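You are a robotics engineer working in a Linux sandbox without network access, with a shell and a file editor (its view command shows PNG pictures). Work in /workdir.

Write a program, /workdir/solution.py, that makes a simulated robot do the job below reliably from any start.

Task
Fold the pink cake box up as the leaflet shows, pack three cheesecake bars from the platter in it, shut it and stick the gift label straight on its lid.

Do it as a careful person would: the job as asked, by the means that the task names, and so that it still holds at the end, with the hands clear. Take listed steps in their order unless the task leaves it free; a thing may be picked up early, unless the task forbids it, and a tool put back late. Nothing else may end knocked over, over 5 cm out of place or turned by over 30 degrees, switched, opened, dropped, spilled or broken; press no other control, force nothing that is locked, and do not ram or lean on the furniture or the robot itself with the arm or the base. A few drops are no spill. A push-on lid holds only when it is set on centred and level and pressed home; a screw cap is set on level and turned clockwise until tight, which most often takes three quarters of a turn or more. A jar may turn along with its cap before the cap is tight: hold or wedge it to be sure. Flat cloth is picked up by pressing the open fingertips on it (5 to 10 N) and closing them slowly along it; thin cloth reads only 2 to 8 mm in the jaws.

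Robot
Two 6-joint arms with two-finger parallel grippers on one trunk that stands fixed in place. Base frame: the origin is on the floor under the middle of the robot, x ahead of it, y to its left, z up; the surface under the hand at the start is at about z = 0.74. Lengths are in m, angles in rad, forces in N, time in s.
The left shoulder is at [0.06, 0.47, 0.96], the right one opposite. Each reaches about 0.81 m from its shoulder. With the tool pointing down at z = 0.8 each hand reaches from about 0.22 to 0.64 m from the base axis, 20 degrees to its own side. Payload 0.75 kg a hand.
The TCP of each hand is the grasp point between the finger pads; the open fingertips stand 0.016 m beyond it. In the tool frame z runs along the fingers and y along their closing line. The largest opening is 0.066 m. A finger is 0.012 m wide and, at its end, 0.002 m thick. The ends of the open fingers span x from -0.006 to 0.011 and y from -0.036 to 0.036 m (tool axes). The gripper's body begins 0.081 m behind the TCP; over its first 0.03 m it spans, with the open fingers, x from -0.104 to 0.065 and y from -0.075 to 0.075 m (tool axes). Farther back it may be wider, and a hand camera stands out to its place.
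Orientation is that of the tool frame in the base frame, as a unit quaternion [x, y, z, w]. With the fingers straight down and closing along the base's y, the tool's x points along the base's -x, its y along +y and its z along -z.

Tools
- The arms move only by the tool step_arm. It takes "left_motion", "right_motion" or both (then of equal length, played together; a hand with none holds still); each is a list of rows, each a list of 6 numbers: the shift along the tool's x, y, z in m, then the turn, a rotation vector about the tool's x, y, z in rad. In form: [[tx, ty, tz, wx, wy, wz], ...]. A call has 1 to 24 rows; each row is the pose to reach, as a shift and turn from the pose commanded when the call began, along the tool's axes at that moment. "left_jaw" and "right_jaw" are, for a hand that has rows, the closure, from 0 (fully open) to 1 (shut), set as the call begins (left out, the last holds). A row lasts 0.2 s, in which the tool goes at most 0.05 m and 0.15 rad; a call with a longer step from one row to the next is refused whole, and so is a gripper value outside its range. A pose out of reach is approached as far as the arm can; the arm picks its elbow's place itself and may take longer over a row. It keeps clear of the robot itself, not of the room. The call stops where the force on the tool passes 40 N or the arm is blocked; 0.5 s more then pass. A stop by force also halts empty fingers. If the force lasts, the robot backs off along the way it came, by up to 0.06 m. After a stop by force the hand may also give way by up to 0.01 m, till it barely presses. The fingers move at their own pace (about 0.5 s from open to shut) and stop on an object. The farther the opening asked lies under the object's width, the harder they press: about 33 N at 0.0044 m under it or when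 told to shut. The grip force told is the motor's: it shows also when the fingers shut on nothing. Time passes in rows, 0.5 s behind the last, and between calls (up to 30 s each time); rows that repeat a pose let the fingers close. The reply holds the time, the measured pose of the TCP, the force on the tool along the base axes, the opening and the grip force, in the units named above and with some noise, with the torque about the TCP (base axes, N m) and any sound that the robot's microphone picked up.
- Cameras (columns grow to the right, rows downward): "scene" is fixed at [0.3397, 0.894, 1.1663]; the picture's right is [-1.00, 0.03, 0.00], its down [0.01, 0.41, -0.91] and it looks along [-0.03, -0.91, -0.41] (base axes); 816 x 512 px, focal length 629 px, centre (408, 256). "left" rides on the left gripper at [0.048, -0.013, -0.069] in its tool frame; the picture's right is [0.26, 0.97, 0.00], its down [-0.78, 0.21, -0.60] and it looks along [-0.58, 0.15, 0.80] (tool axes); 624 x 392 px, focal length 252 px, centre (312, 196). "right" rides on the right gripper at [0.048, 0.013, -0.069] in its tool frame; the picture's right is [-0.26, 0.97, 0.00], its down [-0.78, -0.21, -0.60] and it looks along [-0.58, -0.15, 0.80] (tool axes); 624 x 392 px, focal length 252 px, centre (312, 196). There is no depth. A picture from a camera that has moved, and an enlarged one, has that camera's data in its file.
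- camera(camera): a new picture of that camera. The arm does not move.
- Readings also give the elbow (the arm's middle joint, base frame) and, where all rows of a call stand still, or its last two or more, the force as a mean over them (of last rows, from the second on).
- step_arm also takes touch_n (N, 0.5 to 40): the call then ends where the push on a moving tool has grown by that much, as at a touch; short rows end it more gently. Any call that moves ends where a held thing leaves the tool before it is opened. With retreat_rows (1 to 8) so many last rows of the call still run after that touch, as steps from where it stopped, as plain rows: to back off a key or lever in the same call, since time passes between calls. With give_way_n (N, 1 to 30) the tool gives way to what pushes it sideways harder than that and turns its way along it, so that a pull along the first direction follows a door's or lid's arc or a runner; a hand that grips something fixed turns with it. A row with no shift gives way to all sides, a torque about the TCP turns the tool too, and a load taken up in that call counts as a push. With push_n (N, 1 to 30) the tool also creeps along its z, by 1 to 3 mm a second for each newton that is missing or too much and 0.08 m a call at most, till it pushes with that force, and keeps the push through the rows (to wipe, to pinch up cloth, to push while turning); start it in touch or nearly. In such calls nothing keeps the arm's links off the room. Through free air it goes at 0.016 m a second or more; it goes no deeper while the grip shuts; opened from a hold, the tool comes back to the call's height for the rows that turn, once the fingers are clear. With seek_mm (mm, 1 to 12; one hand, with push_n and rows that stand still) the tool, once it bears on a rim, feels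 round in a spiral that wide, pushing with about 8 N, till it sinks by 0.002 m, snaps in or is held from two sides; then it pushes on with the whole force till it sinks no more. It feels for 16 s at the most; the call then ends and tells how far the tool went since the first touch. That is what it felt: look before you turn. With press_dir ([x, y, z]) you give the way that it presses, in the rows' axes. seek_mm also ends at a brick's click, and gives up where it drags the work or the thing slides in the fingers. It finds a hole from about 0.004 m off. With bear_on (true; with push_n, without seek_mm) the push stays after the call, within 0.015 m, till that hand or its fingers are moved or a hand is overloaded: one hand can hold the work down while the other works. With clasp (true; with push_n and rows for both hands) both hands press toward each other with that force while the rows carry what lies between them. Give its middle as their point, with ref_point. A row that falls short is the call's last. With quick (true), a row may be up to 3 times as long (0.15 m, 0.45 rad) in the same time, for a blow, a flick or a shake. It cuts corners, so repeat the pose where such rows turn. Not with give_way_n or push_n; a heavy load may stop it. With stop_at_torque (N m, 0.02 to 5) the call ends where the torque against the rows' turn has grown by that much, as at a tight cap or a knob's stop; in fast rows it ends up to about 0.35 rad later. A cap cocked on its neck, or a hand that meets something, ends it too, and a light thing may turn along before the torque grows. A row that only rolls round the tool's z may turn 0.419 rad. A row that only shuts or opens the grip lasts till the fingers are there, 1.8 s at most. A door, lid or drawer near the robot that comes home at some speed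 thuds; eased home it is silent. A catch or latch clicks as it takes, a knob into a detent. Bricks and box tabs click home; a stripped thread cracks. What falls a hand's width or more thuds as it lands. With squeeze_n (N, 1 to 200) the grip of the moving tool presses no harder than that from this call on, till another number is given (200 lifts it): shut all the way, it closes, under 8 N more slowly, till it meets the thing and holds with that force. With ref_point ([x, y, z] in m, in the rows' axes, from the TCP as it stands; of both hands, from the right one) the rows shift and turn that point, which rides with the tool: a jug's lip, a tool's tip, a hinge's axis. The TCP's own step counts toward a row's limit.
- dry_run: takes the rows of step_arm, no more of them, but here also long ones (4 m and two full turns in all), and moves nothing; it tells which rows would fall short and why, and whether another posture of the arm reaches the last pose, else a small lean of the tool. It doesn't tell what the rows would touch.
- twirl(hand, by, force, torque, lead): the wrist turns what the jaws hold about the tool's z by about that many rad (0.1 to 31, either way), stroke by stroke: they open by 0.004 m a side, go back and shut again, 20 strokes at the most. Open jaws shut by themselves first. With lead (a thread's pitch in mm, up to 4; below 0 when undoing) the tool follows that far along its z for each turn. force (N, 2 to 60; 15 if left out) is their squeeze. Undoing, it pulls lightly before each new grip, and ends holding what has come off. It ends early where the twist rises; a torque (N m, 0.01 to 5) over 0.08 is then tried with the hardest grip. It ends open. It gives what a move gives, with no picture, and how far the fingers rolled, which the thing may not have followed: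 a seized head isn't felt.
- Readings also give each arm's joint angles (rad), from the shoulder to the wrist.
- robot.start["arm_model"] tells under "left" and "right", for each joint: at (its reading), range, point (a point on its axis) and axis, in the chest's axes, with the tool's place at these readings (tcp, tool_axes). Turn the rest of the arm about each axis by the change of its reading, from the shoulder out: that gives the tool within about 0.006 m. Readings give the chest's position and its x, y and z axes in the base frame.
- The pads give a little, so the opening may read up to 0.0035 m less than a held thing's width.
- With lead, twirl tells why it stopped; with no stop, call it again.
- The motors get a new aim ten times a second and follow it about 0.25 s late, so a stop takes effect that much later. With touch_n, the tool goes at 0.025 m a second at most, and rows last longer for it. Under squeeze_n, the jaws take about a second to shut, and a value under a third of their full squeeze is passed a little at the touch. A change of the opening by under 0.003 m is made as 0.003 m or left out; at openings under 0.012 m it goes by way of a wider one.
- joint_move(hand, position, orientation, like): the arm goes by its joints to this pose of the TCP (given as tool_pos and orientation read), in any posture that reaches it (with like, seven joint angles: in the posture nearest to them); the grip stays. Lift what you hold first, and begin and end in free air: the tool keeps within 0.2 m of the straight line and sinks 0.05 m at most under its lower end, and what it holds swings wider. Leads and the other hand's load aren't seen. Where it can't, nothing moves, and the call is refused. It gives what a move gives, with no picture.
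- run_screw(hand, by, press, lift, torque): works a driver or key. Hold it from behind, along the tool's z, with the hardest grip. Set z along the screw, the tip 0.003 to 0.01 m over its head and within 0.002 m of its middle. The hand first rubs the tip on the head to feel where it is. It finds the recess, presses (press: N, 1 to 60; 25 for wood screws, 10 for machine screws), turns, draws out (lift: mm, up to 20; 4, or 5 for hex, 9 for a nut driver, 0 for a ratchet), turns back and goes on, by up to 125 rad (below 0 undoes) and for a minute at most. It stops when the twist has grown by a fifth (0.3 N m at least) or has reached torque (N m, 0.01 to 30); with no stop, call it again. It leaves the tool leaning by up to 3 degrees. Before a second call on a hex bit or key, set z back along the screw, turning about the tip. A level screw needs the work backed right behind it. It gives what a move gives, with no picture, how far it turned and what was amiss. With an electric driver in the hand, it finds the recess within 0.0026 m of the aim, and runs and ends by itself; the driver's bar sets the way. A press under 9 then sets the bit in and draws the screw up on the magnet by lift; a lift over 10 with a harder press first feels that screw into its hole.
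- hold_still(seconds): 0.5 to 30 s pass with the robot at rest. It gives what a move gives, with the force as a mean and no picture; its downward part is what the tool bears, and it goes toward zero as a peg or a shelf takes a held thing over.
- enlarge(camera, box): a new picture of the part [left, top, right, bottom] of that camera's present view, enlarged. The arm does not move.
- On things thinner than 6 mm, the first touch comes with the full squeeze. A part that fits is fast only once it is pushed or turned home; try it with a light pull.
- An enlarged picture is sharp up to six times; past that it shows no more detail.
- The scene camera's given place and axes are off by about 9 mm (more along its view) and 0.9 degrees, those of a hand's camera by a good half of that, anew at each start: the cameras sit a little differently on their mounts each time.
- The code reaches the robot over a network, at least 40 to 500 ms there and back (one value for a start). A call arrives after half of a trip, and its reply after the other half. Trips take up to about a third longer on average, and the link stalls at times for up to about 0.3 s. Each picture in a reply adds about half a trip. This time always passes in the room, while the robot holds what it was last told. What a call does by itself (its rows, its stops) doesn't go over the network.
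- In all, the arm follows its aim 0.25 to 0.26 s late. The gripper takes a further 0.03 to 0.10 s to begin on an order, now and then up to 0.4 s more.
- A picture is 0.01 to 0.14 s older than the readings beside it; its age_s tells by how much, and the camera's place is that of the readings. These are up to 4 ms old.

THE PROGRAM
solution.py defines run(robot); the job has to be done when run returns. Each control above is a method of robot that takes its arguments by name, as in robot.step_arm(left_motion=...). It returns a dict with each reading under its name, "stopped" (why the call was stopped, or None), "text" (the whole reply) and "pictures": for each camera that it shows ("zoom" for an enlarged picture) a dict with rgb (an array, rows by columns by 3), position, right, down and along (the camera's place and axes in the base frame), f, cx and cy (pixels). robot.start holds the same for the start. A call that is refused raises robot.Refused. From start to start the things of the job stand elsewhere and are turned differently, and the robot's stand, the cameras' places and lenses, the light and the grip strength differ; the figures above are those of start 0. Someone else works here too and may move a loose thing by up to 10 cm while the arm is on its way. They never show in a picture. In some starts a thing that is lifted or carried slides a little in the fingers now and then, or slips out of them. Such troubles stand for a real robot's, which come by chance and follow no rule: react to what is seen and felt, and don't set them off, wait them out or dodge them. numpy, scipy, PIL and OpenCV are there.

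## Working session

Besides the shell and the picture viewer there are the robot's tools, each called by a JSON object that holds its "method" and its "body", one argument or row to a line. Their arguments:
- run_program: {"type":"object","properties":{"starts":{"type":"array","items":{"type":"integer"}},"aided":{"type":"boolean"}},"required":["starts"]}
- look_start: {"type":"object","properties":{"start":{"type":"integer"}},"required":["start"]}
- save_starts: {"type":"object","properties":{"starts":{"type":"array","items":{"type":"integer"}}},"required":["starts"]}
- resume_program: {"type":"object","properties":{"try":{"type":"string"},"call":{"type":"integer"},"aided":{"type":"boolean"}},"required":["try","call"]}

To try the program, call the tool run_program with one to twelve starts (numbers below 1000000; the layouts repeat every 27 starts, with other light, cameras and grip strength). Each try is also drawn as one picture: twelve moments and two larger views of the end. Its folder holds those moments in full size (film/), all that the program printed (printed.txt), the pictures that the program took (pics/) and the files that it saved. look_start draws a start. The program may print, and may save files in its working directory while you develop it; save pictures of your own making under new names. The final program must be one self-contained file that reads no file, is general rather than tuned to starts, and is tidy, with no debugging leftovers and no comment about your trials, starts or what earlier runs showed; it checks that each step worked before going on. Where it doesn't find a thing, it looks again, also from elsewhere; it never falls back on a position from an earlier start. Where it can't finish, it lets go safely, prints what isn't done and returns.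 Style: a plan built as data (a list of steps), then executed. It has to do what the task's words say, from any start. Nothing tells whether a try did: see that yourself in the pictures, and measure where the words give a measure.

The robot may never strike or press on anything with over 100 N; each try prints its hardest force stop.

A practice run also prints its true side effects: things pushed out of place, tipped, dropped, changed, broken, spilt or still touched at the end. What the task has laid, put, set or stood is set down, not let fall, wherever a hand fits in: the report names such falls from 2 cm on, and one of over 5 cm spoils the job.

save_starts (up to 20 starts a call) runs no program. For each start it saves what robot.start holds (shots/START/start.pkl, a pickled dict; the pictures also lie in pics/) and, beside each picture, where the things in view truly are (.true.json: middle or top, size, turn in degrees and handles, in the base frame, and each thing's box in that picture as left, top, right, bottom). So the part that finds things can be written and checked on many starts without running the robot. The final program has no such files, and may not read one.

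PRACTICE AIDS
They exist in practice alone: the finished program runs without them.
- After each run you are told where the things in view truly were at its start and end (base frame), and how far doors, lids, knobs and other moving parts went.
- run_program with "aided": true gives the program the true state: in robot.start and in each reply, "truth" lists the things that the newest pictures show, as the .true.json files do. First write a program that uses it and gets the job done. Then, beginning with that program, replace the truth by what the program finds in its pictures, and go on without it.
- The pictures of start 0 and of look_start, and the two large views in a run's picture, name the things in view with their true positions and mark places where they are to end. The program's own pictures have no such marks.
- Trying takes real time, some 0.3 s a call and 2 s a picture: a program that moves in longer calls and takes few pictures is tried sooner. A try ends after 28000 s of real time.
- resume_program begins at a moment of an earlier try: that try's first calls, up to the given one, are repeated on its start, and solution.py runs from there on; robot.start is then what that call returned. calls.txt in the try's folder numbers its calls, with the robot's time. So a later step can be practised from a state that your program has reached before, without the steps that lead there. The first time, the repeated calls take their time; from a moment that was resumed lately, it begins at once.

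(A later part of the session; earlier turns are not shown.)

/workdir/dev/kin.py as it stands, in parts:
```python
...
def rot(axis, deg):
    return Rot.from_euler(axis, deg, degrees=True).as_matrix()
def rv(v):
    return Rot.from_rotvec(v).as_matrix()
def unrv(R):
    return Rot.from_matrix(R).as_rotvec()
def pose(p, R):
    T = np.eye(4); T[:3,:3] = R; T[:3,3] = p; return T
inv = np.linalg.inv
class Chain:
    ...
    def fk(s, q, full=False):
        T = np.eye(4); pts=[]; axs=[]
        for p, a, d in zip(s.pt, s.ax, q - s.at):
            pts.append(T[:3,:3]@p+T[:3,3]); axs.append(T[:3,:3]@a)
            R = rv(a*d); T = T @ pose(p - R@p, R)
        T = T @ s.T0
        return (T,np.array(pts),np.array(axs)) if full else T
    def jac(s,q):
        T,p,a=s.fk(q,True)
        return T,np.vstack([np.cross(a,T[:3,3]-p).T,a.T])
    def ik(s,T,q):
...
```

View /tmp/m.png

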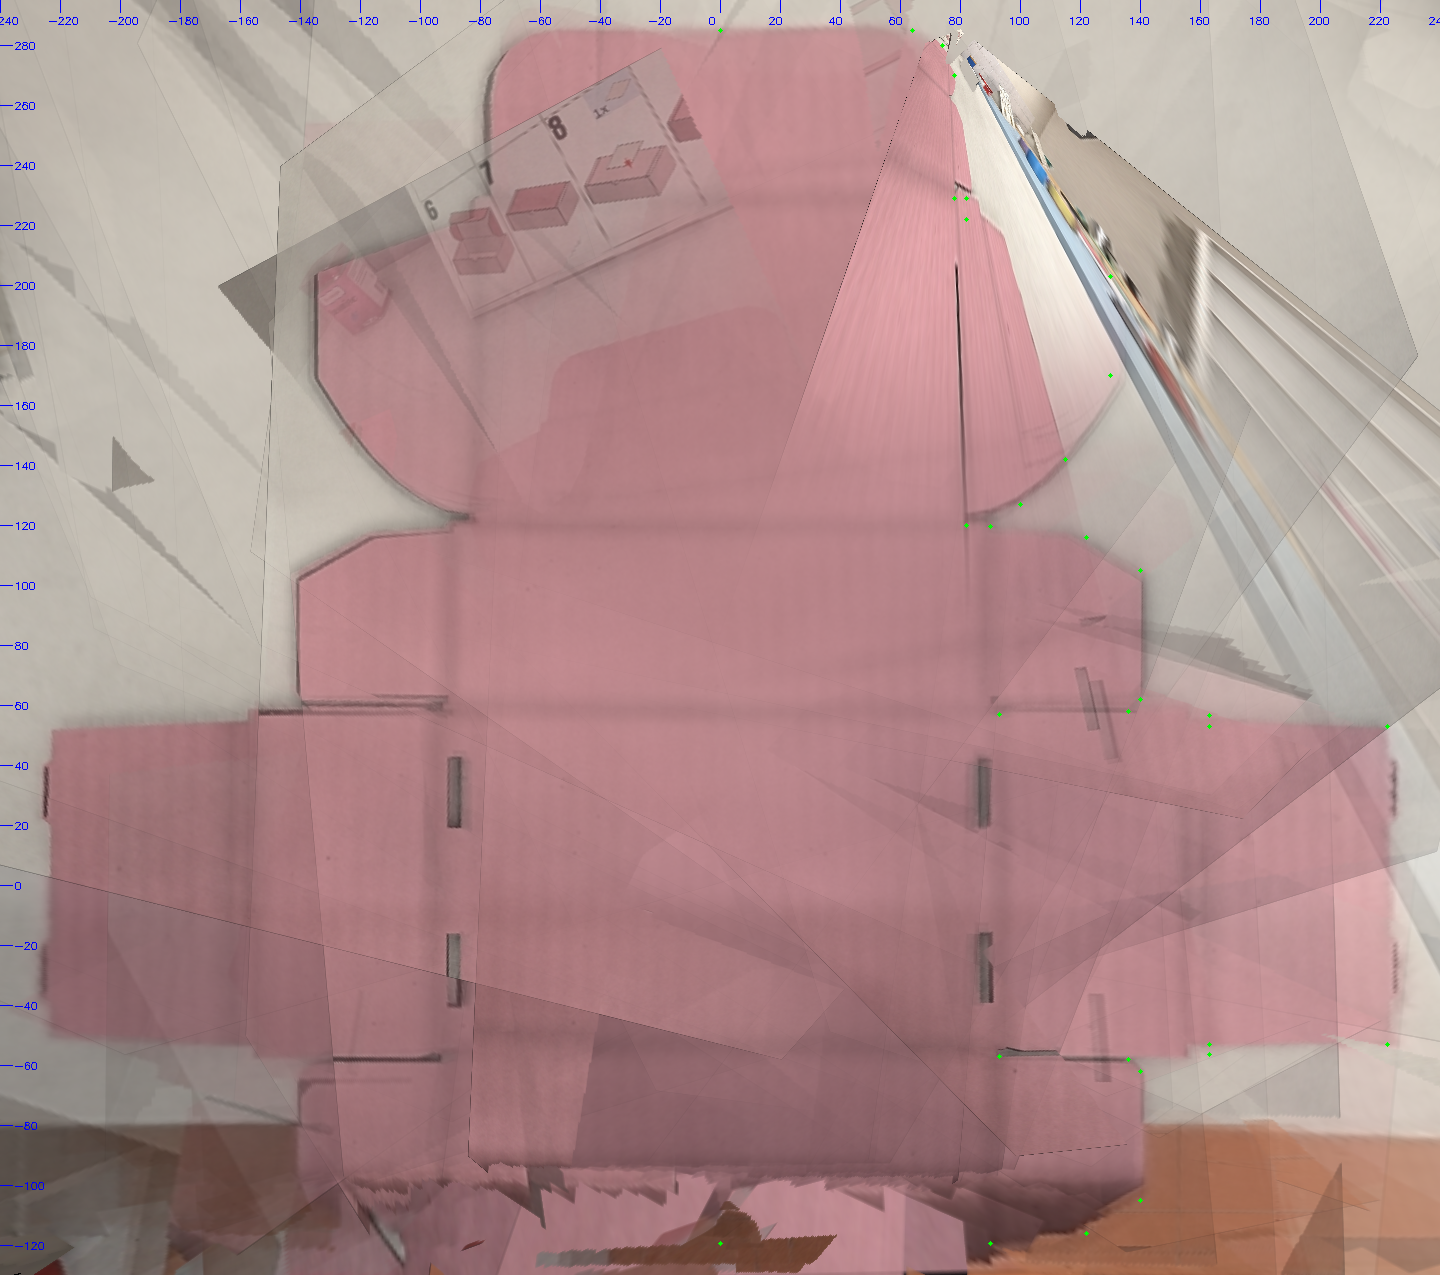

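```bash
cd /workdir; cat > dev/ba.py <<'EOF'
import sys; sys.path.insert(0,'dev')
from kin import *
import pickle,cv2
from scipy.optimize import least_squares
from scipy.ndimage import map_coordinates
from scipy.sparse import lil_matrix
s,log=pickle.load(open('runs/005_start5/log.pkl','rb'))
B=pose([0.2863,0.0033,0.743],rot('z',-89.8))
def camT(c): return pose(c['position'],Rot.from_matrix(np.array([c['right'],c['down'],c['along']]).T).as_matrix())
Ts=pickle.load(open('/tmp/Ts.pkl','rb'))
X=np.array([np.r_[(inv(inv(B)@camT(l[3]))@T)[:3,3]*1000,np.degrees(unrv((inv(inv(B)@camT(l[3]))@T)[:3,:3]))] for l,T in zip(log,Ts)])
good=[i for i in range(44) if np.abs(X[i,:3]).max()<18]
# segments (inside on the left), kind
segs=[((140,-102),(140,-65)),((142,-58),(156,-58)),((158,-55),(223,-52)),((223,-52),(223,-42)),((223,-18),(223,18)),((223,42),(223,52)),((223,52),(158,55)),((156,58),(142,58)),((140,65),(140,102)),((140,102),(116,116)),((116,116),(92,118)),
((92,124),(104,131)),((104,131),(120,147)),((120,147),(134,169)),((134,169),(134,203)),((134,203),(84,223)),((77,231),(77,268)),((60,285),(0,285))]
creases=[((-75,119.5),(75,119.5)),((-70,229.1),(70,229.1)),((-80,56.5),(80,56.5)),((-80,-56.5),(80,-56.5)),((81.8,130),(81.8,215)),((90,65),(90,112)),((90,-65),(90,-90))]
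segs=np.array(segs,float); creases=np.array(creases,float)
def samples(segs):
    out=[]
    for i,(a,b) in enumerate(segs):
        L=np.linalg.norm(b-a); 
        for t in np.arange(3,L-2,4)/L:
            for sg in(1,-1): out.append((i,t,sg))
    return np.array(out)
S=samples(segs); C=samples(creases)
def pts(segs,S):
    i=S[:,0].astype(int); p=segs[i,0]+(segs[i,1]-segs[i,0])*S[:,1:2]; d=segs[i,1]-segs[i,0]; d/=np.linalg.norm(d,axis=1)[:,None]
    n=np.c_[d[:,1],-d[:,0]]; m=np.c_[S[:,2],np.ones(len(S))]
    return p*m,n*m
def proj(T,c,p,k):
    d=(np.c_[p/1000,np.zeros(len(p))]-T[:3,3])@T[:3,:3]; x=d[:,:2]/np.maximum(d[:,2:],.01); r2=(x**2).sum(1,keepdims=True)
    return np.array([c['cx'],c['cy']])-.5+c['f']*(1+k[0])*x*(1+k[1]*r2)
ims={}
for i in good:
    im=cv2.GaussianBlur(log[i][3]['rgb'].astype(np.float32),(0,0),0.6); r,g,b=im.transpose(2,0,1)
    dark=cv2.dilate(cv2.morphologyEx((im.max(2)<75).astype(np.uint8),cv2.MORPH_OPEN,np.ones((5,5))),np.ones((9,9)))
    ims[i]=(r-g,dark,cv2.GaussianBlur(r,(0,0),1.0))
K={'left':np.zeros(2),'right':np.zeros(2)}
def Tof(i,x): return inv(B)@camT(log[i][3])@pose(x[:3]/1000,rv(np.radians(x[3:])))
for it,W in enumerate((7,4,3,3)):
    obs=[]
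    for i in good:
        c=log[i][3]; T=Tof(i,X[i]); k=K[log[i][0]]; o=[]
        for kind,(sg,SS) in enumerate(((segs,S),(creases,C))):
            p,n=pts(sg,SS); u=proj(T,c,p,k); tn=proj(T,c,p+np.c_[-n[:,1],n[:,0]],k)-u; nn=np.c_[tn[:,1],-tn[:,0]]; nn/=np.linalg.norm(nn,axis=1)[:,None]
            nn*=np.sign(((proj(T,c,p+n,k)-u)*nn).sum(1))[:,None]
            ts=np.arange(-W-1,W+1.1,.25); q=u[:,None]+ts[None,:,None]*nn[:,None]
            v=map_coordinates(ims[i][0 if kind==0 else 2],[q[...,1],q[...,0]],order=1); dk=map_coordinates(ims[i][1],[q[...,1],q[...,0]],order=0,cval=1).max(1)
            if kind==0:
                g=v[:,:-8]-v[:,8:]; j=g.argmax(1); ok=(g.max(1)>15)
                w=np.maximum(g-g.max(1,keepdims=True)*.6,0); t=(w*ts[4:-4]).sum(1)/(w.sum(1)+1e-9)
            else:
                g=v.max(1,keepdims=True)-v; j=g.argmax(1); ok=(g.max(1)>5)&(j>3)&(j<len(ts)-4)
                w=np.maximum(g-g.max(1,keepdims=True)*.6,0); t=(w*ts).sum(1)/(w.sum(1)+1e-9)
            ok&=(dk==0)
            o.append((ok,u+t[:,None]*nn,nn))
        obs.append(o)
    n=len(good)
    def res(z,split=False):
        sg=segs+z[6*n+4:].reshape(segs.shape); out=[]
        for a,i in enumerate(good):
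            k=z[6*n:6*n+2] if log[i][0]=='left' else z[6*n+2:6*n+4]; T=Tof(i,z[6*a:6*a+6]); r=[]
            for (ok,u,nn),(g,SS) in zip(obs[a],((sg,S),(creases,C))):
                r.append(((proj(T,log[i][3],pts(g,SS[ok])[0],k)-u[ok])*nn[ok]).sum(1))
            out.append(np.concatenate(r))
        out.append(z[6*n+4:]*0.2)
        return out if split else np.concatenate(out)
    z=np.r_[X[good].ravel(),K['left'],K['right'],np.zeros(segs.size)]
    for gn in range(4):
        rs=res(z,True); r=np.concatenate(rs); off=np.cumsum([0]+[len(a) for a in rs]); J=np.zeros((len(r),len(z)))
        for j in range(6):
            d=z.copy(); d[j:6*n:6]+=1e-4; dr=(res(d)-r)/1e-4
            for a in range(n): J[off[a]:off[a+1],6*a+j]=dr[off[a]:off[a+1]]
        for j in range(6*n,len(z)):
            d=z.copy(); d[j]+=1e-5; J[:,j]=(res(d)-r)/1e-5
        w=1/(1+(r/0.6)**2); z-=np.linalg.solve(J.T@(J*w[:,None])+1e-6*np.eye(len(z)),J.T@(w*r))
    X[good]=z[:6*n].reshape(-1,6); K={'left':z[6*n:6*n+2],'right':z[6*n+2:6*n+4]}; segs=segs+z[6*n+4:].reshape(segs.shape)
    print(it,np.median(np.abs(r)),K)
print(segs.reshape(-1,4).round(1).tolist())
pickle.dump((good,[B@Tof(i,X[i]) for i in good],K),open('/tmp/ba.pkl','wb'))
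for i in good: print(log[i][0][0],X[i].round(1),end=' | ')
EOF
time python3 dev/ba.py
```

```text
0 0.15920186153091856 {'left': array([0.00305315, 0.0030097 ]), 'right': array([0.00162386, 0.0032806 ])}
1 0.1563524872538972 {'left': array([0.00403599, 0.00419619]), 'right': array([0.00331334, 0.00413881])}
2 0.1532649929961763 {'left': array([0.00422555, 0.00429006]), 'right': array([0.00301899, 0.00442632])}
3 0.15319693859612207 {'left': array([0.00416936, 0.00414244]), 'right': array([0.00339138, 0.00423177])}
[[142.8, -101.8, 142.6, -64.7], [142.1, -57.7, 156.1, -57.7], [158.6, -53.6, 223.8, -50.3], [222.9, -51.8, 224.9, -41.9], [224.4, -18.1, 224.5, 17.9], [224.6, 41.9, 224.5, 51.9], [223.4, 51.3, 158.5, 54.3], [156.1, 58.4, 141.9, 58.5], [143.0, 65.0, 142.9, 101.8], [141.2, 103.2, 117.3, 116.7], [116.6, 116.4, 92.3, 118.0], [91.3, 124.2, 103.8, 130.0], [104.4, 130.3, 121.0, 146.0], [121.2, 146.7, 136.0, 168.4], [136.4, 170.7, 136.3, 204.1], [133.1, 205.8, 83.2, 223.5], [77.6, 231.3, 77.6, 268.5], [60.0, 287.0, -0.0, 287.1]]
r [ 2.5 -4.3  4.1  1.5  0.5 -2.2] | r [ 2.6  1.   5.7 -0.3 -0.5 -2.4] | r [ 3.3 -3.2  4.1 -0.6  1.1 -2.6] | r [ 1.8 -1.5  4.9  1.6  0.4 -2. ] | r [ 2.8  1.2  4.  -1.8 -0.6 -1.9] | r [ 1.8  1.3  5.1  0.  -0.6 -2.4] | r [ 3.3 -0.7  5.8  0.1  1.3 -2.4] | r [ 2.2  3.1  4.4 -1.2 -0.9 -2.3] | r [ 3.1 -0.4  5.4 -0.6 -1.2 -2.3] | r [ 3.6 -3.4  3.2 -1.8  1.3 -1.9] | r [ 3.   2.   6.1 -0.6  1.  -2.5] | r [ 2.5  1.8  5.3  1.  -1.4 -1.7] | r [ 4.9 -0.5  5.  -1.2  2.  -2. ] | r [ 2.4 -4.6  5.3 -1.9 -0.2 -1.9] | r [ 1.6 -0.2  5.2  1.   0.9 -2.3] | r [ 1.9 -1.9  6.4  0.9 -0.8 -2.1] | r [ 3.2 -3.1  5.3  0.2  0.6 -2.6] | r [ 1.3  1.3  5.7  1.5 -0.9 -1.5] | r [ 2.3 -1.2  4.8 -0.4  0.3 -2.6] | l [-1.7  6.9 11.9 -0.8 -0.9  2. ] | l [-2.   2.2 10.1 -1.2 -1.7  1.2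] | l [ 0.8  5.4 10.4 -0.2  0.4  2.6] | l [-3.8  1.1 10.3 -1.  -1.6  1.1] | l [ 1.8  5.1 10.5  0.1  0.4  2.6] | l [-0.8  3.1 12.4 -1.3 -1.2  1.4] | l [-4.1  3.2  8.8 -0.7 -1.8  1.4] | l [-2.5  7.5 11.4 -0.9 -0.7  2.2] | l [-2.5  3.   9.5 -1.2 -1.5  1.4] | l [-2.   6.7 11.6 -1.  -0.8  1.9] | l [-1.7  1.5 10.6 -1.  -1.9  1. ] | l [-1.5  2.9 10.3 -1.4 -1.1  1.7] | l [-2.2  2.5 10.5 -1.1 -1.6  1.3] | l [-1.9  2.7  9.5 -0.8 -1.8  1.2] | l [-2.8  2.1  9.  -0.9 -1.8  1.2] | 
real	0m58.921s
user	1m0.595s
sys	0m0.689s
```

```bash
cd /workdir; cat > dev/cal.py <<'EOF'
import sys; sys.path.insert(0,'dev')
from kin import *
import pickle
from scipy.optimize import least_squares
np.set_printoptions(precision=2,suppress=True,linewidth=200)
s,log=pickle.load(open('runs/005_start5/log.pkl','rb'))
good,Ts,K=pickle.load(open('/tmp/ba.pkl','rb'))
def camT(c): return pose(c['position'],Rot.from_matrix(np.array([c['right'],c['down'],c['along']]).T).as_matrix())
def toolT(r,h): return pose(r[h+'_tool_pos'],Rot.from_quat(r[h+'_orientation']).as_matrix())
I=[0,1,3,4,5,6]
for h in('right','left'):
    ch=Chain(s['arm_model'][h],np.array(s['chest position']))
    D=[(i,T) for i,T in zip(good,Ts) if log[i][0]==h]
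    print(h,'fk vs reading',np.array([(ch.fk(np.array(log[i][2][h+'_joint angles'])[I])[:3,3]-toolT(log[i][2],h)[:3,3])*1000 for i,T in D]).std(0))
    M=[inv(toolT(log[i][2],h))@camT(log[i][3]) for i,T in D]; print('mount',M[0][:3].round(4),np.std([m[:3,3] for m in M],0)*1000)
    M=M[0]
    print('cmd err',np.array([(toolT(log[i][2],h)[:3,3]-log[i][1][:3,3])*1000 for i,T in D]).T.round(0))
    def res(z):
        out=[]
        for i,T in D:
            q=np.array(log[i][2][h+'_joint angles'])[I]
            P=ch.fk(q+np.radians(z[:6]))@inv(ch.fk(q))@camT(log[i][3])@pose(z[6:9]/1000,rv(np.radians(z[9:12])))
            out.append(np.r_[(T[:3,3]-P[:3,3])*1000,np.degrees(unrv(T[:3,:3]@P[:3,:3].T))*3])
        return np.r_[np.ravel(out),z[:6]/2,z[6:9]/3,z[9:]/.5]
    z=least_squares(res,np.zeros(12)).x; print(z); print('res std',res(z)[:-12].reshape(-1,6).std(0))
    Mt=M@pose(z[6:9]/1000,rv(np.radians(z[9:12])))
    for i,T in D:
        q=np.array(log[i][2][h+'_joint angles'])[I]; qp=np.array(log[i-1][2][h+'_joint angles'])[I]
        qt,e=ch.ik(T@inv(Mt)@inv(toolT(log[i][2],h))@ch.fk(q),q)
        print(i,np.degrees(qt-q),q,np.sign(q-qp).astype(int))
EOF
python3 dev/cal.py
```

```text
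right fk vs reading [0.36 0.24 0.33]
mount [[-0.26 -0.77 -0.58  0.05]
 [ 0.97 -0.21 -0.15  0.01]
 [-0.   -0.6   0.8  -0.07]] [0.44 0.43 0.42]
cmd err [[ 0. -3.  0. -5. -2. -3. -1. -0. -1.  2. -3. -3.  2. -4. -2.  1.  1. -4.  3.]
 [ 2. -3.  2.  0. -4. -1.  4. -2. -2. -1.  2.  0. -0. -2.  3. -5. -1.  1.  1.]
 [ 5.  3.  0. -1.  1. -6.  7.  2. -8. -7. -3.  2. -2.  2. -3.  1. -6.  1. -1.]]
[ 1.01 -0.12  0.15 -2.37 -0.8   0.4   1.13 -1.3   4.1  -0.13  0.19  0.12]
res std [0.48 0.3  0.27 0.14 0.21 0.13]
0 [ 1.01 -0.25  0.33 -2.37 -0.92  0.32] [ 0.44  0.3   1.96  0.86  0.85 -1.38] [ 1  1  1  1 -1 -1]
1 [ 0.97  0.22 -0.54 -2.84 -0.2   0.57] [ 1.1   0.5   1.44  0.02  1.1  -0.56] [ 1  1 -1 -1  1  1]
2 [ 1.27 -0.21  0.35 -3.06 -1.04  1.34] [ 0.86  0.1   2.21  0.41  0.45 -0.4 ] [-1 -1  1  1 -1  1]
3 [ 1.1  -0.29  0.27 -2.64 -0.91  0.43] [ 0.55  0.06  1.97  0.43  1.02 -1.5 ] [-1 -1 -1  1  1 -1]
4 [ 0.95  0.13 -0.3  -2.49 -0.38  0.39] [ 1.23  0.52  1.33 -0.3   1.31  0.03] [ 1  1 -1 -1  1  1]
6 [ 0.91 -0.03 -0.3  -2.38 -0.2   0.12] [ 1.07  0.34  1.57  0.01  1.12 -0.68] [-1 -1 -1  1  1 -1]
7 [ 1.04  0.05  0.02 -2.71 -0.97  0.86] [ 0.94  0.31  1.99  0.58  0.4  -1.18] [-1 -1  1  1 -1 -1]
8 [ 0.91  0.16 -0.33 -2.5  -0.37  0.37] [ 1.24  0.59  1.41 -0.36  1.23 -0.3 ] [ 1  1 -1 -1  1  1]
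9 [ 1.06 -0.04  0.03 -2.31 -0.65  0.58] [ 1.03  0.6   1.36  0.03  1.34 -0.41] [-1  1 -1  1  1 -1]
10 [ 0.93 -0.06  0.06 -2.48 -0.62  0.42] [ 1.08  0.48  1.57 -0.08  0.81  0.6 ] [ 1 -1  1 -1 -1  1]
11 [ 1.   -0.07  0.   -2.8  -0.52  0.79] [ 1.04  0.36  1.9  -0.07  0.5  -0.58] [-1 -1  1  1 -1 -1]
12 [ 1.04 -0.07 -0.17 -2.51 -0.43  0.46] [ 0.93  0.64  1.11  0.07  1.59 -0.99] [-1  1 -1  1  1 -1]
13 [ 1.07 -0.1   0.2  -3.58 -0.69  1.27] [ 1.12  0.14  2.2  -0.39  0.34  0.25] [ 1 -1  1 -1 -1  1]
14 [ 0.98 -0.   -0.07 -2.32 -0.47  0.45] [0.94 0.51 1.42 0.22 1.23 0.34] [-1  1 -1  1  1  1]
15 [ 1.06 -0.17  0.16 -2.54 -0.88  0.47] [ 0.65  0.07  2.02  0.45  0.72 -1.46] [-1 -1  1  1 -1 -1]
16 [ 0.92  0.09 -0.21 -2.4  -0.6   0.46] [ 0.69  0.68  1.36  0.41  1.26 -0.93] [ 1  1 -1 -1  1  1]
17 [ 0.98 -0.12  0.24 -2.6  -1.07  0.62] [ 0.78  0.49  1.74  0.53  0.67 -0.79] [ 1 -1  1  1 -1  1]
18 [ 0.88  0.09 -0.24 -2.49 -0.56  0.22] [ 0.69  0.69  1.04  0.16  1.55 -1.2 ] [-1  1 -1 -1  1 -1]
20 [ 1.15 -0.31  0.34 -2.82 -0.84  0.71] [ 0.91 -0.01  2.06  0.17  0.78 -0.51] [ 1 -1  1 -1 -1 -1]
left fk vs reading [0.33 0.28 0.29]
mount [[ 0.25 -0.78 -0.58  0.05]
 [ 0.97  0.2   0.15 -0.01]
 [-0.   -0.6   0.8  -0.07]] [0.37 0.41 0.28]
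cmd err [[ -0.   0.   2.   4.  -0.   3.   1.   2.   3.   3.   6.   2.   4.   3.   4.]
 [  6.   1.   1.   2.   3.   4.   2.   1.   6.   2.   5.  -0.   5.   5.   4.]
 [ -5. -11.  -4.  -5.   0.  -3. -14.  -7.  -8. -12.  -3.  -9.  -4.  -2. -18.]]
[ 0.44 -0.2   0.55 -0.21 -1.87 -1.38  0.36  4.12  8.71  0.31  0.2   0.27]
res std [0.52 0.8  0.77 0.73 0.49 0.15]
22 [ 0.42  0.24 -0.3  -0.11 -0.99 -1.63] [ 1.09  0.74  1.15 -0.22  1.06 -0.33] [ 1  1 -1 -1 -1 -1]
23 [ 0.48 -0.6   1.27 -0.09 -2.35 -1.03] [0.99 0.56 1.35 0.06 1.29 0.42] [-1 -1  1  1  1  1]
24 [ 0.44 -0.52  0.9  -0.09 -1.98 -1.2 ] [ 0.71  0.4   1.81  0.47  0.86 -1.31] [-1 -1  1  1 -1 -1]
25 [ 0.55 -0.59  1.47 -0.23 -2.39 -1.19] [1.   0.9  0.57 0.17 1.67 0.62] [ 1  1 -1 -1  1  1]
27 [ 0.28 -0.44  0.77 -0.17 -1.69 -1.53] [ 0.55  0.66  1.45  0.5   1.12 -1.56] [-1 -1  1  1 -1 -1]
28 [ 0.21 -0.72  1.74  0.06 -2.54 -1.32] [0.86 0.96 0.84 0.21 1.52 0.04] [ 1  1 -1 -1  1  1]
29 [ 0.57  0.07  0.42 -0.75 -1.5  -0.89] [ 1.31  0.73  1.34 -0.49  0.93  0.61] [ 1 -1  1 -1 -1  1]
33 [ 0.83 -0.2   0.5  -1.44 -1.32  0.24] [ 1.11  0.37  1.98 -0.26  0.4  -0.44] [ 1 -1  1 -1 -1 -1]
35 [ 0.53 -0.39  0.75 -0.19 -1.77 -1.05] [ 1.07  0.41  1.62 -0.04  0.91  0.29] [ 1 -1 -1 -1  1  1]
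37 [ 0.46 -0.1   0.34 -0.27 -1.36 -1.16] [ 0.95  0.68  1.14 -0.1   1.35 -0.35] [ 1 -1  1 -1 -1  1]
38 [ 0.33 -0.54  1.45  0.07 -2.54 -1.13] [ 1.08  0.83  1.12 -0.09  1.52  0.61] [ 1  1 -1  1  1  1]
39 [ 0.58 -0.53  1.09 -0.05 -2.38 -1.17] [0.99 0.27 1.76 0.25 0.86 0.04] [-1 -1  1  1 -1 -1]
40 [ 0.42 -0.31  0.8  -0.18 -1.92 -1.25] [1.04 0.74 1.02 0.01 1.44 0.38] [ 1  1 -1 -1  1  1]
42 [ 0.38 -0.18  0.69  0.07 -1.9  -1.26] [ 1.1   0.71  1.3  -0.22  1.06  0.59] [-1  1 -1  1  1 -1]
43 [ 0.55 -0.33  0.86 -0.23 -1.92 -1.02] [ 1.14  0.64  1.21 -0.13  1.25  0.58] [ 1 -1 -1  1  1 -1]
```

```bash
cd /workdir; cat > dev/fr.py <<'EOF'
import sys; sys.path.insert(0,'dev')
from kin import *
import pickle
np.set_printoptions(precision=2,suppress=True,linewidth=200)
s,log=pickle.load(open('runs/005_start5/log.pkl','rb'))
def toolT(r,h): return pose(r[h+'_tool_pos'],Rot.from_quat(r[h+'_orientation']).as_matrix())
I=[0,1,3,4,5,6]
for h in('right','left'):
    ch=Chain(s['arm_model'][h],np.array(s['chest position']))
    L=[l for l in log if l[0]==h]
    print(h,np.mean([(ch.fk(np.array(l[2][h+'_joint angles'])[I])[:3,3]-toolT(l[2],h)[:3,3])*1000 for l in L],0))
    E=[];Sg=[];G=[]
    for a,b in zip(L[:-1],L[1:]):
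        q=np.array(b[2][h+'_joint angles'])[I]; qc,_=ch.ik(b[1],q)
        T=b[1].copy(); T[:3,3]+=0.1*(a[1][:3,3]-b[1][:3,3]); T[:3,:3]=T[:3,:3]@rv(0.1*unrv(b[1][:3,:3].T@a[1][:3,:3])); qb,_=ch.ik(T,qc)
        _,J=ch.jac(q)
        E.append(np.degrees(q-qc)); Sg.append(np.degrees(qc-qb)); G.append(J[2])
        if h=='left' and len(E)<14: print(E[-1],Sg[-1],b[2][h+'_ft_force'])
    E,Sg,G=map(np.array,(E,Sg,G))
    for j in range(6):
        A=np.c_[np.tanh(Sg[:,j]/0.3),G[:,j],np.ones(len(E))] if j in(1,2,4) else np.c_[np.tanh(Sg[:,j]/0.3),np.ones(len(E))]
        x=np.linalg.lstsq(A,E[:,j],rcond=None)[0]; print(j,x,(E[:,j]-A@x).std().round(2),E[:,j].std().round(2))
EOF
python3 dev/fr.py
```

```text
right [ 0.09 -0.03  0.07]
0 [-0.29 -0.  ] 0.2 0.33
1 [-0.76 -2.55 -1.07] 0.35 0.75
2 [-0.72 -0.47  0.09] 0.24 0.74
3 [-0.32  0.26] 0.36 0.47
4 [-0.37  0.05  0.01] 0.15 0.4
5 [-0.31 -0.21] 0.3 0.43
left [0.17 0.13 0.21]
[ 0.3   1.37 -0.24 -1.17  0.11 -0.02] [-0.84 -1.49  1.94  2.    0.51  4.06] [2.3, -2.1, 0.0]
[ 0.03  0.68 -0.49 -1.08  0.02  0.51] [ -2.07   0.34   1.03   3.34   0.02 -11.29] [2.1, -2.5, -0.5]
[-0.22  0.67 -0.49 -0.79  0.29 -0.17] [  0.96   7.23 -15.13   0.11   9.19  10.03] [-2.8, 3.9, -0.9]
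[-0.26  0.43 -0.83 -0.38  0.56 -0.46] [ 1.23  1.23  0.18 -3.08 -0.54  1.01] [-0.8, -0.5, 0.7]
[-0.1  -0.51  0.54 -0.75 -0.16  0.61] [ -3.76   2.55  -3.52   1.91   6.67 -10.87] [-2.6, 2.1, -0.2]
[-0.37  0.39 -0.42 -0.6   0.44 -0.56] [ 1.28  3.43 -6.57 -0.39  4.8   8.47] [-3.5, 3.8, 0.6]
[-0.14  1.95 -0.89 -0.21  0.76 -0.17] [ 2.68  0.07  0.97 -5.67 -0.97  5.08] [0.9, -3.4, -0.9]
[-0.24  0.22  0.33 -1.16 -0.09  0.17] [-1.59  1.81 -3.5   1.93  2.7  -0.78] [-1.9, 3.7, 0.7]
[-0.38  1.46 -0.41 -0.61  0.29  0.56] [ 0.44 -1.84  3.12 -2.41 -1.23 -3.94] [2.2, -2.4, -0.1]
[ 0.24  0.7  -0.32 -1.02  0.57 -0.27] [-0.14  1.47 -2.42  1.45  0.28  5.84] [-1.9, 4.1, 1.0]
[ 0.13  1.21 -0.45 -2.18  0.43  1.95] [-0.37 -2.2   4.36  2.3  -4.49 -8.82] [0.1, -2.0, -0.8]
[-0.19 -0.17  0.65 -1.46  0.1   0.6 ] [-0.6   0.46 -0.59  3.3  -0.55 -1.04] [-1.4, 2.1, 1.0]
[-0.34  0.45  0.72 -1.06 -0.02 -0.28] [ 0.31  0.3  -1.9   0.32  3.64  3.07] [0.8, 1.2, 0.6]
0 [-0.19 -0.13] 0.17 0.24
1 [-0.76 -5.19 -1.68] 0.35 0.71
2 [-0.4  -0.61 -0.33] 0.35 0.52
3 [-0.4  -0.84] 0.28 0.46
4 [-0.17  0.92  0.22] 0.23 0.27
5 [-0.5   0.22] 0.35 0.6
```

```bash
cd /workdir; cat > dev/arm.py <<'EOF'

JOINTS=[0,1,3,4,5,6]
TIP=0.016
def unit(v): v=np.asarray(v,float); return v/np.linalg.norm(v)
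def frame(z, x=None, y=None):
    z=unit(z)
    if x is not None:
        x=unit(np.asarray(x,float)-z*np.dot(x,z)); return np.column_stack([x,np.cross(z,x),z])
    y=unit(np.asarray(y,float)-z*np.dot(y,z)); return np.column_stack([np.cross(y,z),y,z])
def at(tip,R,local=(0,0,TIP)):
    return pose(np.asarray(tip,float)-R@np.asarray(local,float),R)
def blend(A,B,t):
    return pose(A[:3,3]+t*(B[:3,3]-A[:3,3]),A[:3,:3]@rv(t*unrv(A[:3,:3].T@B[:3,:3])))
def apply(T,p): return np.asarray(p,float)@T[:3,:3].T+T[:3,3]
LOG=[]
class Arm:
    def __init__(s,name,st):
        s.name=name; s.ch=Chain(st['arm_model'][name],np.array(st['chest position']))
        s.dq=np.zeros(6); s.read(st); s.cmd=s.raw.copy(); s.dir=np.zeros(6); s.goal=s.T.copy(); s.qg=s.q.copy()
        s.dead=np.radians([.25,.7,.55,.3,.25,.3]); s.bias=np.zeros(6)
    def read(s,r):
        n=s.name; s.raw=pose(r[n+'_tool_pos'],Rot.from_quat(r[n+'_orientation']).as_matrix())
        s.q=np.array(r[n+'_joint angles'])[JOINTS]; s.F=np.array(r[n+'_ft_force']); s.w=r[n+'_gripper_width']
    @property
    def T(s): return s.ch.fk(s.q+s.dq)@inv(s.ch.fk(s.q))@s.raw
    @property
    def tip(s): return apply(s.T,(0,0,TIP))
    def plan(s,path):
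        q=s.qg; rows=[]; d=s.dir.copy(); ref=s.q.copy()
        for T in path:
            qt,e=s.ch.ik(T,q+s.dq); qn=qt-s.dq
            if e>1e-3: print('UNREACH',s.name,T[:3,3].round(3),round(e,4),qt.round(2))
            d=np.clip(d+(qn-q)/np.radians(0.15),-1,1); q=qn
            rows.append(s.ch.fk(q+d*s.dead+s.bias))
        return rows,q,d
class Bot:
    def __init__(s,robot):
        s.r=robot; s.L=Arm('left',robot.start); s.R=Arm('right',robot.start); s.arms={'left':s.L,'right':s.R}; s.last=robot.start
    def move(s,paths,jaw=None,step=0.03,turn=0.12,learn=False,hold=0,**kw):
        """paths: arm -> list of true poses"""
        n=len(next(iter(paths.values()))); dense={a:[] for a in paths}
        for k in range(n):
            seg={a:((p[k-1] if k else a.goal),p[k]) for a,p in paths.items()}
            m=max(max(np.linalg.norm(B[:3,3]-A[:3,3])/step,np.linalg.norm(unrv(A[:3,:3].T@B[:3,:3]))/turn) for A,B in seg.values())
            m=max(1,int(np.ceil(m-1e-6)))
            for a,(A,B) in seg.items(): dense[a]+=[blend(A,B,(i+1)/m) for i in range(m)]
        for a in dense: dense[a]+=[dense[a][-1]]*hold
        N=len(next(iter(dense.values())))
        for i in range(0,N,24):
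            args=dict(kw); plans={}
            for a,p in dense.items():
                rows,q,d=plans[a]=a.plan(p[i:i+24]); rel=[inv(a.cmd)@T for T in rows]
                args[a.name+'_motion']=[[float(x) for x in np.r_[T[:3,3],unrv(T[:3,:3])]] for T in rel]
                if jaw and a in jaw: args[a.name+'_jaw']=float(jaw[a])
            r=s.last=s.r.step_arm(**args)
            for a in s.arms.values(): a.read(r)
            for a,(rows,q,d) in plans.items():
                a.cmd=rows[-1]; a.goal=dense[a][i:i+24][-1]; a.qg=q; a.dir=d
                LOG.append((a.name,a.ch.ik(a.cmd,q)[0],a.q.copy(),d.copy(),learn,a.F.copy()))
                if learn: a.bias+=0.7*(q-a.q)
            if r['stopped']:
                print('STOPPED',r['stopped'])
                for a in plans: a.cmd=a.ch.fk(a.q+a.bias); a.goal=a.T; a.qg=a.q.copy()
                break
            snd=[l for l in r['text'].split('\n') if 'sound' in l or 'click' in l or 'heard' in l]
            if snd: print(snd)
        return r
    def go(s,a,*path,jaw=None,**kw):
        return s.move({a:list(path)},jaw=None if jaw is None else {a:jaw},**kw)
    def settle(s,a,T,n=3,tol=0.0012,**kw):
        s.go(a,T,learn=True,**kw)
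        for i in range(n):
            if np.linalg.norm(a.tip-apply(T,(0,0,TIP)))<tol: break
            s.go(a,T,learn=True)
    def err(s,a): return ((a.tip-apply(a.goal,(0,0,TIP)))*1000).round(1)
    def angles(s,cam=None):
        r=s.r.camera(camera=cam) if cam else s.last
        t=r['truth']; t=t['things'] if isinstance(t,dict) else t
        d={x['name'][14:]:x['now'] for x in t if 'now' in x and abs(x['now'])>0.5}
        b=[x for x in t if x['name']=='pink cake box']
        if b: d['box']=(b[0]['centre'],b[0]['yaw'],b[0]['tilt'])
        return d
EOF
cat > dev/exp.py <<'EOF'
import pickle
def run(robot):
    b=Bot(robot); L,R=b.L,b.R
    R.dq=np.radians([1.01,-0.12,0.15,-2.37,-0.8,0.4]); L.dq=np.radians([0.44,-0.2,0.55,-0.21,-1.87,-1.38]); L.goal=L.T; R.goal=R.T
    B=pose([0.2863,0.0033,0.74],rot('z',-89.8)); P=lambda x,y,z:apply(B,np.array([x,y,z])/1000); D=lambda *v:B[:3,:3]@np.array(v,float)
    def tool(az,tilt):  # tips lean toward box azimuth az
        h=D(np.cos(np.radians(az)),np.sin(np.radians(az)),0); t=np.radians(tilt)
        return frame(h*np.sin(t)-np.array([0,0,np.cos(t)]),x=-h*np.cos(t)-np.array([0,0,np.sin(t)]))
    RL=tool(0,30); RR=frame(D(-0.35,0,-1),y=D(-1,0,0))
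    b.move({L:[at(P(-50,0,120),RL)],R:[at(P(235,0,100),RR)]},jaw={L:1,R:1},learn=True)
    b.settle(L,at(P(-50,0,20),RL)); print(b.err(L),L.F)
    for z in(10,5,0,-5,-10): b.go(L,at(P(-50,0,z),RL)); print(z,b.err(L),L.F)
    b.settle(R,at(P(235,0,20),RR)); print(b.err(R),R.F)
    for z in(10,5,0,-3): b.go(R,at(P(235,0,z),RR)); print(z,b.err(R),R.F)
    for x in(228,222,217): b.go(R,at(P(x,0,0),RR)); print(x,b.err(R),R.F,b.angles())
    b.r.camera(camera='scene')
    for a in(5,10,20):
        r=124; b.go(R,at(P(93+r*np.cos(np.radians(a)),0,r*np.sin(np.radians(a))),RR),step=0.005); print(a,b.err(R),R.F,b.angles('scene'))
    pickle.dump(LOG,open('log.pkl','wb'))
EOF
cat dev/kin.py dev/arm.py dev/exp.py > solution.py
```

```text
(no output)
```

{"method": "run_program", "body": {
  "starts": [5],
  "aided": true
}}

```text
start 5: the program ran to its end; ended at 28 s after 28 calls; force stops 0; side effects: cakebox is still touched; picture: runs/006_start5/film.png
truly, at the start (base frame, m): pink cake box middle [0.286, 0.003, 0.741], turned -90.0 degrees; cheesecake bar middle [0.465, 0.371, 0.758], turned 20.0 degrees; pink cake box inside top [0.29, 0.003, 0.743], turned -90.0 degrees; cheesecake bar middle [0.493, 0.299, 0.758], turned 25.0 degrees; cheesecake bar middle [0.436, 0.444, 0.758], turned 24.0 degrees; gift label middle [0.562, -0.331, 0.815], turned -124.0 degrees; platter middle [0.465, 0.371, 0.743], turned 22.0 degrees; pink cake box right outer wall middle [0.287, -0.122, 0.741], turned to -0.0 degrees (shut 90.0, open 0.0); pink cake box right wall top middle [0.287, -0.157, 0.741], turned to 0.0 degrees (shut 90.0, open 0.0); pink cake box right front ear middle [0.2, -0.112, 0.741], turned to -0.0 degrees (shut 90.0, open 0.0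); pink cake box front wall middle [0.199, 0.003, 0.741], turned to -0.0 degrees (shut 90.0, open 0.0); pink cake box right back ear middle [0.373, -0.111, 0.741], turned to 0.0 degrees (shut 90.0, open 0.0); pink cake box back wall middle [0.374, 0.004, 0.741], turned to -0.0 degrees (shut 90.0, open 0.0); pink cake box right inner wall middle [0.287, -0.191, 0.741], turned to 0.0 degrees (shut 90.0, open 0.0); pink cake box right lid wing middle [0.462, -0.101, 0.741], turned to 0.0 degrees (shut 90.0, open 0.0); pink cake box left outer wall middle [0.286, 0.128, 0.741], turned to -0.0 degrees (shut 90.0, open 0.0)
truly, at the end (base frame, m): pink cake box middle [0.293, -0.009, 0.741], turned -90.0 degrees; cheesecake bar middle [0.465, 0.371, 0.758], turned 20.0 degrees; pink cake box inside top [0.297, -0.009, 0.743], turned -90.0 degrees; cheesecake bar middle [0.493, 0.299, 0.758], turned 25.0 degrees; cheesecake bar middle [0.436, 0.444, 0.758], turned 24.0 degrees; gift label middle [0.562, -0.331, 0.815], turned -124.0 degrees; pink cake box right inner wall middle [0.294, -0.203, 0.742], turned to -0.0 degrees (shut 90.0, open 0.0); pink cake box left outer wall middle [0.292, 0.116, 0.742], turned to 0.0 degrees (shut 90.0, open 0.0); pink cake box right wall top middle [0.294, -0.168, 0.742], turned to -0.0 degrees (shut 90.0, open 0.0); pink cake box right outer wall middle [0.294, -0.134, 0.742], turned to 0.0 degrees (shut 90.0, open 0.0); pink cake box left back ear middle [0.379, 0.107, 0.742], turned to 0.0 degrees (shut 90.0, open 0.0); pink cake box back wall middle [0.381, -0.008, 0.742], turned to 0.0 degrees (shut 90.0, open 0.0); pink cake box left front ear middle [0.205, 0.106, 0.742], turned to 0.0 degrees (shut 90.0, open 0.0); pink cake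 box front wall middle [0.205, -0.009, 0.742], turned to 0.1 degrees (shut 90.0, open 0.0); pink cake box right front ear middle [0.207, -0.124, 0.742], turned to -0.0 degrees (shut 90.0, open 0.0); pink cake box left inner wall middle [0.291, 0.186, 0.742], turned to -0.0 degrees (shut 90.0, open 0.0)
truly, parts that move: pink cake box right outer wall turns from 90 (shut) to 0 (open) degrees: -0 at the start, -0 to 0.2 on the way, 0 at the end; pink cake box right wall top turns from 90 (shut) to 0 (open) degrees: 0 at the start, 0 to 0 on the way, -0 at the end; pink cake box right front ear turns from 90 (shut) to 0 (open) degrees: -0 at the start, -0 to -0 on the way, -0 at the end; pink cake box front wall turns from 90 (shut) to 0 (open) degrees: -0 at the start, -0 to 0.1 on the way, 0.1 at the end; pink cake box right back ear turns from 90 (shut) to 0 (open) degrees: 0 at the start, 0 to 0 on the way, 0 at the end; pink cake box back wall turns from 90 (shut) to 0 (open) degrees: -0 at the start, -0 to -0 on the way, 0 at the end; pink cake box right inner wall turns from 90 (shut) to 0 (open) degrees: 0 at the start, 0 to 0 on the way, -0 at the end; pink cake box right lid wing turns from 90 (shut) to 0 (open) degrees: 0 at the start, 0 to 0 on the way, 0 at the end
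[-2.6  0.8 -2.6] [-0.8  0.8  0.4]
10 [0.8 0.3 2. ] [-1.5  1.7  0.6]
5 [ 2.6 -2.4  4.3] [-1.4  3.1  5.2]
0 [ 4.8 -6.   9.2] [-2.4  3.3  8.6]
-5 [ 6.5 -9.4 14.4] [-1.9  2.7  9.9]
-10 [  7.6 -11.9  19.2] [-3.2  7.4 19.6]
[-0.7 -2.4 -1.6] [ 0.6 -0.4 -2.1]
10 [0.6 0.1 4.4] [-0.4 -0.2  1.4]
5 [-0.9  0.4  5.2] [-0.8 -1.4  0.9]
0 [-0.1  1.4  5.1] [-1.4 -0.1  2.3]
-3 [0.3 1.7 6.8] [-2.4 -6.8  8.2]
228 [1.2 5.6 7.7] [ 0.2  0.1 -1.7] {'box': ([0.293, -0.008, 0.741], -90.0, 0)}
222 [1.9 5.1 7.2] [-1.1 -0.8  0. ] {'box': ([0.293, -0.008, 0.741], -90.0, 0)}
217 [1.9 5.4 7.4] [-1.2 -1.7  1.2] {'box': ([0.293, -0.008, 0.741], -90.0, 0)}
5 [2.6 5.9 9.5] [ 0.4 -0.3 -1. ] {'box': ([0.293, -0.008, 0.741], -90.0, 0)}
10 [2.9 5.7 9.6] [-0.5 -0.1 -2. ] {'box': ([0.293, -0.009, 0.741], -90.0, 0)}
20 [ 4.   4.2 10.3] [ 0.7 -0.1 -1.3] {'box': ([0.293, -0.009, 0.741], -90.0, 0)}
```

```bash
cd /workdir; cat > dev/fr2.py <<'EOF'
import sys; sys.path.insert(0,'dev')
from kin import *
import pickle
np.set_printoptions(precision=2,suppress=True,linewidth=200)
s,log=pickle.load(open('runs/005_start5/log.pkl','rb'))
I=[0,1,3,4,5,6]
for h in('right','left'):
    ch=Chain(s['arm_model'][h],np.array(s['chest position']))
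    L=[l for l in log if l[0]==h]
    E=[];Tq=[];G=[]
    for b in L:
        q=np.array(b[2][h+'_joint angles'])[I]; qc,_=ch.ik(b[1],q); _,J=ch.jac(q)
        E.append(q-qc); Tq.append(J.T@np.r_[b[2][h+'_ft_force'],b[2][h+'_ft_torque']]); G.append(J[2])
    E,Tq,G=map(np.array,(E,Tq,G))
    for j in range(6):
        A=np.c_[Tq[:,j],G[:,j],np.ones(len(E))] if j in(1,2,4) else np.c_[Tq[:,j],np.ones(len(E))]
        x=np.linalg.lstsq(A,E[:,j],rcond=None)[0]; print(h,j,'K',(1/x[0]).round(1),np.degrees(x[1:]),np.degrees((E[:,j]-A@x).std()).round(2),np.degrees(E[:,j].std()).round(2),'tau sd',Tq[:,j].std().round(2))
LOG=pickle.load(open('runs/006_start5/log.pkl','rb'))
for n,qc,q,d,l,F in LOG:
    ch=Chain(s['arm_model'][n],np.array(s['chest position'])); _,J=ch.jac(q)
    print(n[0],np.degrees(q-qc),d,(J[:3].T@F)[:3])
EOF
python3 dev/fr2.py
```

```text
right 0 K 580.5 [0.03] 0.32 0.32 tau sd 0.28
right 1 K -258.7 [3.03 1.42] 0.73 0.75 tau sd 0.4
right 2 K 72.2 [-0.99 -0.12] 0.3 0.73 tau sd 0.86
right 3 K 74.8 [0.27] 0.45 0.46 tau sd 0.15
right 4 K -95.4 [-1.37  0.02] 0.18 0.39 tau sd 0.51
right 5 K 9.1 [-0.2] 0.39 0.42 tau sd 0.03
left 0 K -934.3 [-0.12] 0.24 0.24 tau sd 0.28
left 1 K -130.5 [2.84 2.25] 0.69 0.72 tau sd 0.37
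left 2 K 130.8 [-4.17 -1.34] 0.42 0.57 tau sd 0.85
left 3 K -298.9 [-0.93] 0.45 0.45 tau sd 0.12
left 4 K -525.8 [-0.56  0.19] 0.26 0.27 tau sd 0.62
left 5 K 6.7 [0.29] 0.53 0.59 tau sd 0.03
l [-0.37 -0.21  0.31 -1.65  0.49  1.13] [ 1.  1. -1.  1. -1. -1.] [-0.11 -0.31  0.45]
r [ 0.39 -0.76 -0.31  0.59  0.32 -0.15] [-1.  1.  1.  1. -1. -1.] [ 0.07 -0.36 -0.29]
l [-0.33 -0.2  -0.5  -2.9   0.07  2.14] [ 0.99  1.    0.93  1.   -1.   -1.  ] [-0.2  -0.38 -0.3 ]
l [-0.33 -0.09 -0.38 -2.16 -0.29  1.23] [ 0.99  1.    0.93  1.   -1.   -1.  ] [-0.13 -0.04  0.06]
l [-0.33  0.02 -0.25 -1.42 -0.21  0.64] [ 0.99  1.    0.93  1.   -1.   -1.  ] [-0.01 -0.24 -0.38]
l [-0.33  0.12 -0.13 -0.91 -0.03  0.11] [ 0.99  1.    0.93  1.   -1.   -1.  ] [0.15 0.02 0.36]
l [-0.21 -0.29  0.48 -1.67 -0.37  0.97] [ 0.99  1.    0.16  1.   -1.   -1.  ] [0.23 0.16 0.79]
l [-0.21 -0.38  0.17 -2.78 -0.14  2.3 ] [ 0.98  1.   -0.39  1.   -1.   -1.  ] [-0.13 -1.77  0.06]
l [-0.21 -0.77  0.09 -2.77  0.    2.4 ] [ 0.98  1.   -1.    1.   -1.   -1.  ] [ 0.24 -3.25 -0.52]
l [-0.21 -1.17 -0.2  -2.68  0.07  2.3 ] [ 0.99  1.   -1.    1.   -1.   -1.  ] [ 0.17 -4.05 -1.2 ]
l [-0.33 -1.69 -0.36 -2.23  0.22  1.83] [ 0.99  1.   -1.    1.   -1.   -1.  ] [-0.37 -7.83 -1.89]
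r [ 0.26 -0.26 -0.73  0.82  0.58 -0.44] [-1.  1.  1.  1. -1. -1.] [ 0.14 -0.46 -0.28]
r [ 0.21  0.3  -0.8   1.74  0.6  -1.54] [-1.  1.  1.  1. -1. -1.] [-0.12 -0.21 -0.26]
r [ 0.15  0.8  -0.52  2.09  0.16 -1.83] [-1.  1.  1.  1. -1. -1.] [-0.05  0.43 -0.22]
r [ 0.09  0.66 -0.37  1.36  0.05 -1.14] [-1.  1.  1.  1. -1. -1.] [-0.23  0.62  0.25]
r [ 0.03 -0.29 -0.15  1.    0.39 -0.65] [-1.    1.    0.92  1.   -1.   -1.  ] [ 0.05 -0.37 -0.04]
r [ 0.03 -0.52  0.01  0.53  0.8   0.02] [-1.    1.    0.69  1.   -1.   -1.  ] [-0.13 -0.01  0.52]
r [ 0.03 -0.35  0.14  1.5   0.59 -1.1 ] [-1.    1.    0.34  1.   -1.   -1.  ] [ 0.3  -0.5   0.18]
r [ 0.03 -0.69  0.27  0.77  0.76 -0.23] [-1.    1.    0.07  1.   -1.   -1.  ] [-1.01 -1.47  1.37]
r [ 0.    0.54  0.51  2.32  0.11 -1.88] [ 1.   -0.65 -1.   -1.    0.91  1.  ] [-0.03  0.52  0.19]
r [-0.14 -0.49  0.38  1.95  0.25 -1.84] [ 1.    1.   -1.   -1.    0.72  1.  ] [0.09 0.27 0.62]
r [-0.11 -0.55  0.36  1.48  0.22 -1.29] [ 1.    1.   -1.   -1.    0.65  1.  ] [-0.09 -0.02  0.7 ]
r [-0.06  0.68  0.14  1.35  0.44 -1.16] [ 1.   -1.   -0.84 -1.    1.    1.  ] [-0.17  0.32  0.13]
r [-0.16  0.67  0.01  1.27  0.45 -1.06] [ 1. -1. -1. -1.  1.  1.] [0.11 0.76 0.6 ]
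r [-0.2   0.46  0.33  1.73 -0.01 -1.48] [ 1. -1. -1. -1.  1.  1.] [-0.21  0.38  0.08]
```

```bash
cd /workdir; cat > dev/exp.py <<'EOF'
import pickle
def run(robot):
    b=Bot(robot); L,R=b.L,b.R; log=[]
    rng=np.random.default_rng(0)
    def tool(az,tilt):
        h=np.array([np.cos(np.radians(az)),np.sin(np.radians(az)),0]); t=np.radians(tilt)
        return frame(h*np.sin(t)-np.array([0,0,np.cos(t)]),x=-h*np.cos(t)-np.array([0,0,np.sin(t)]))
    cmd={}
    for a,sg in((L,1),(R,-1)):
        T=at([0.36,0.2*sg,0.9],tool(-50*sg,10))
        r=robot.joint_move(hand=a.name,position=T[:3,3].tolist(),orientation=Rot.from_matrix(T[:3,:3]).as_quat().tolist()); cmd[a.name]=T
        print(r['text'] if sg==1 else '')
    def go(T,tag,**kw):
        args={}; rel={h:inv(cmd[h])@T[h] for h in T}
        n=int(max(max(np.linalg.norm(X[:3,3])/0.03,np.linalg.norm(unrv(X[:3,:3]))/0.12) for X in rel.values()))+1
        for h,X in rel.items(): args[h+'_motion']=[(np.r_[X[:3,3],unrv(X[:3,:3])]*(i+1)/n).tolist() for i in range(n)]
        r=robot.step_arm(**args,**kw); old=dict(cmd); cmd.update(T); log.append((tag,old,dict(cmd),{k:v for k,v in r.items() if k!='truth'}))
        if r['stopped']: print(r['stopped'])
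        return r
    for x,y,z,tilt in((0.36,0.12,0.82,10),(0.3,0.1,0.8,20),(0.42,0.2,0.8,0)):
        T0={a.name:at([x,y*sg,z],tool(-50*sg,tilt)) for a,sg in((L,1),(R,-1))}
        go(T0,'far',left_jaw=1,right_jaw=1); d=np.zeros(6)
        for i in range(30):
            d=d*0.9+rng.normal(size=6)*np.array([1,1,1,4,4,4])*rng.choice([0.0015,0.003,0.008])
            go({h:T@pose(d[:3],rv(d[3:])) for h,T in T0.items()},'walk')
            if i%10==9:
                r=robot.hold_still(seconds=2); log.append(('hold',dict(cmd),dict(cmd),{k:v for k,v in r.items() if k!='truth'}))
    for x,y,tilt in((0.42,0.2,0),(0.33,0.12,20)):
        for z in(0.78,0.76,0.75,0.745,0.74,0.735,0.73,0.725,0.72,0.715,0.725,0.735,0.745,0.755,0.78):
            go({a.name:at([x,y*sg,z],tool(-50*sg,tilt)) for a,sg in((L,1),(R,-1))},'press')
    pickle.dump((robot.start,log),open('log.pkl','wb'))
EOF
cat dev/kin.py dev/arm.py dev/exp.py > solution.py
```

```text
(no output)
```

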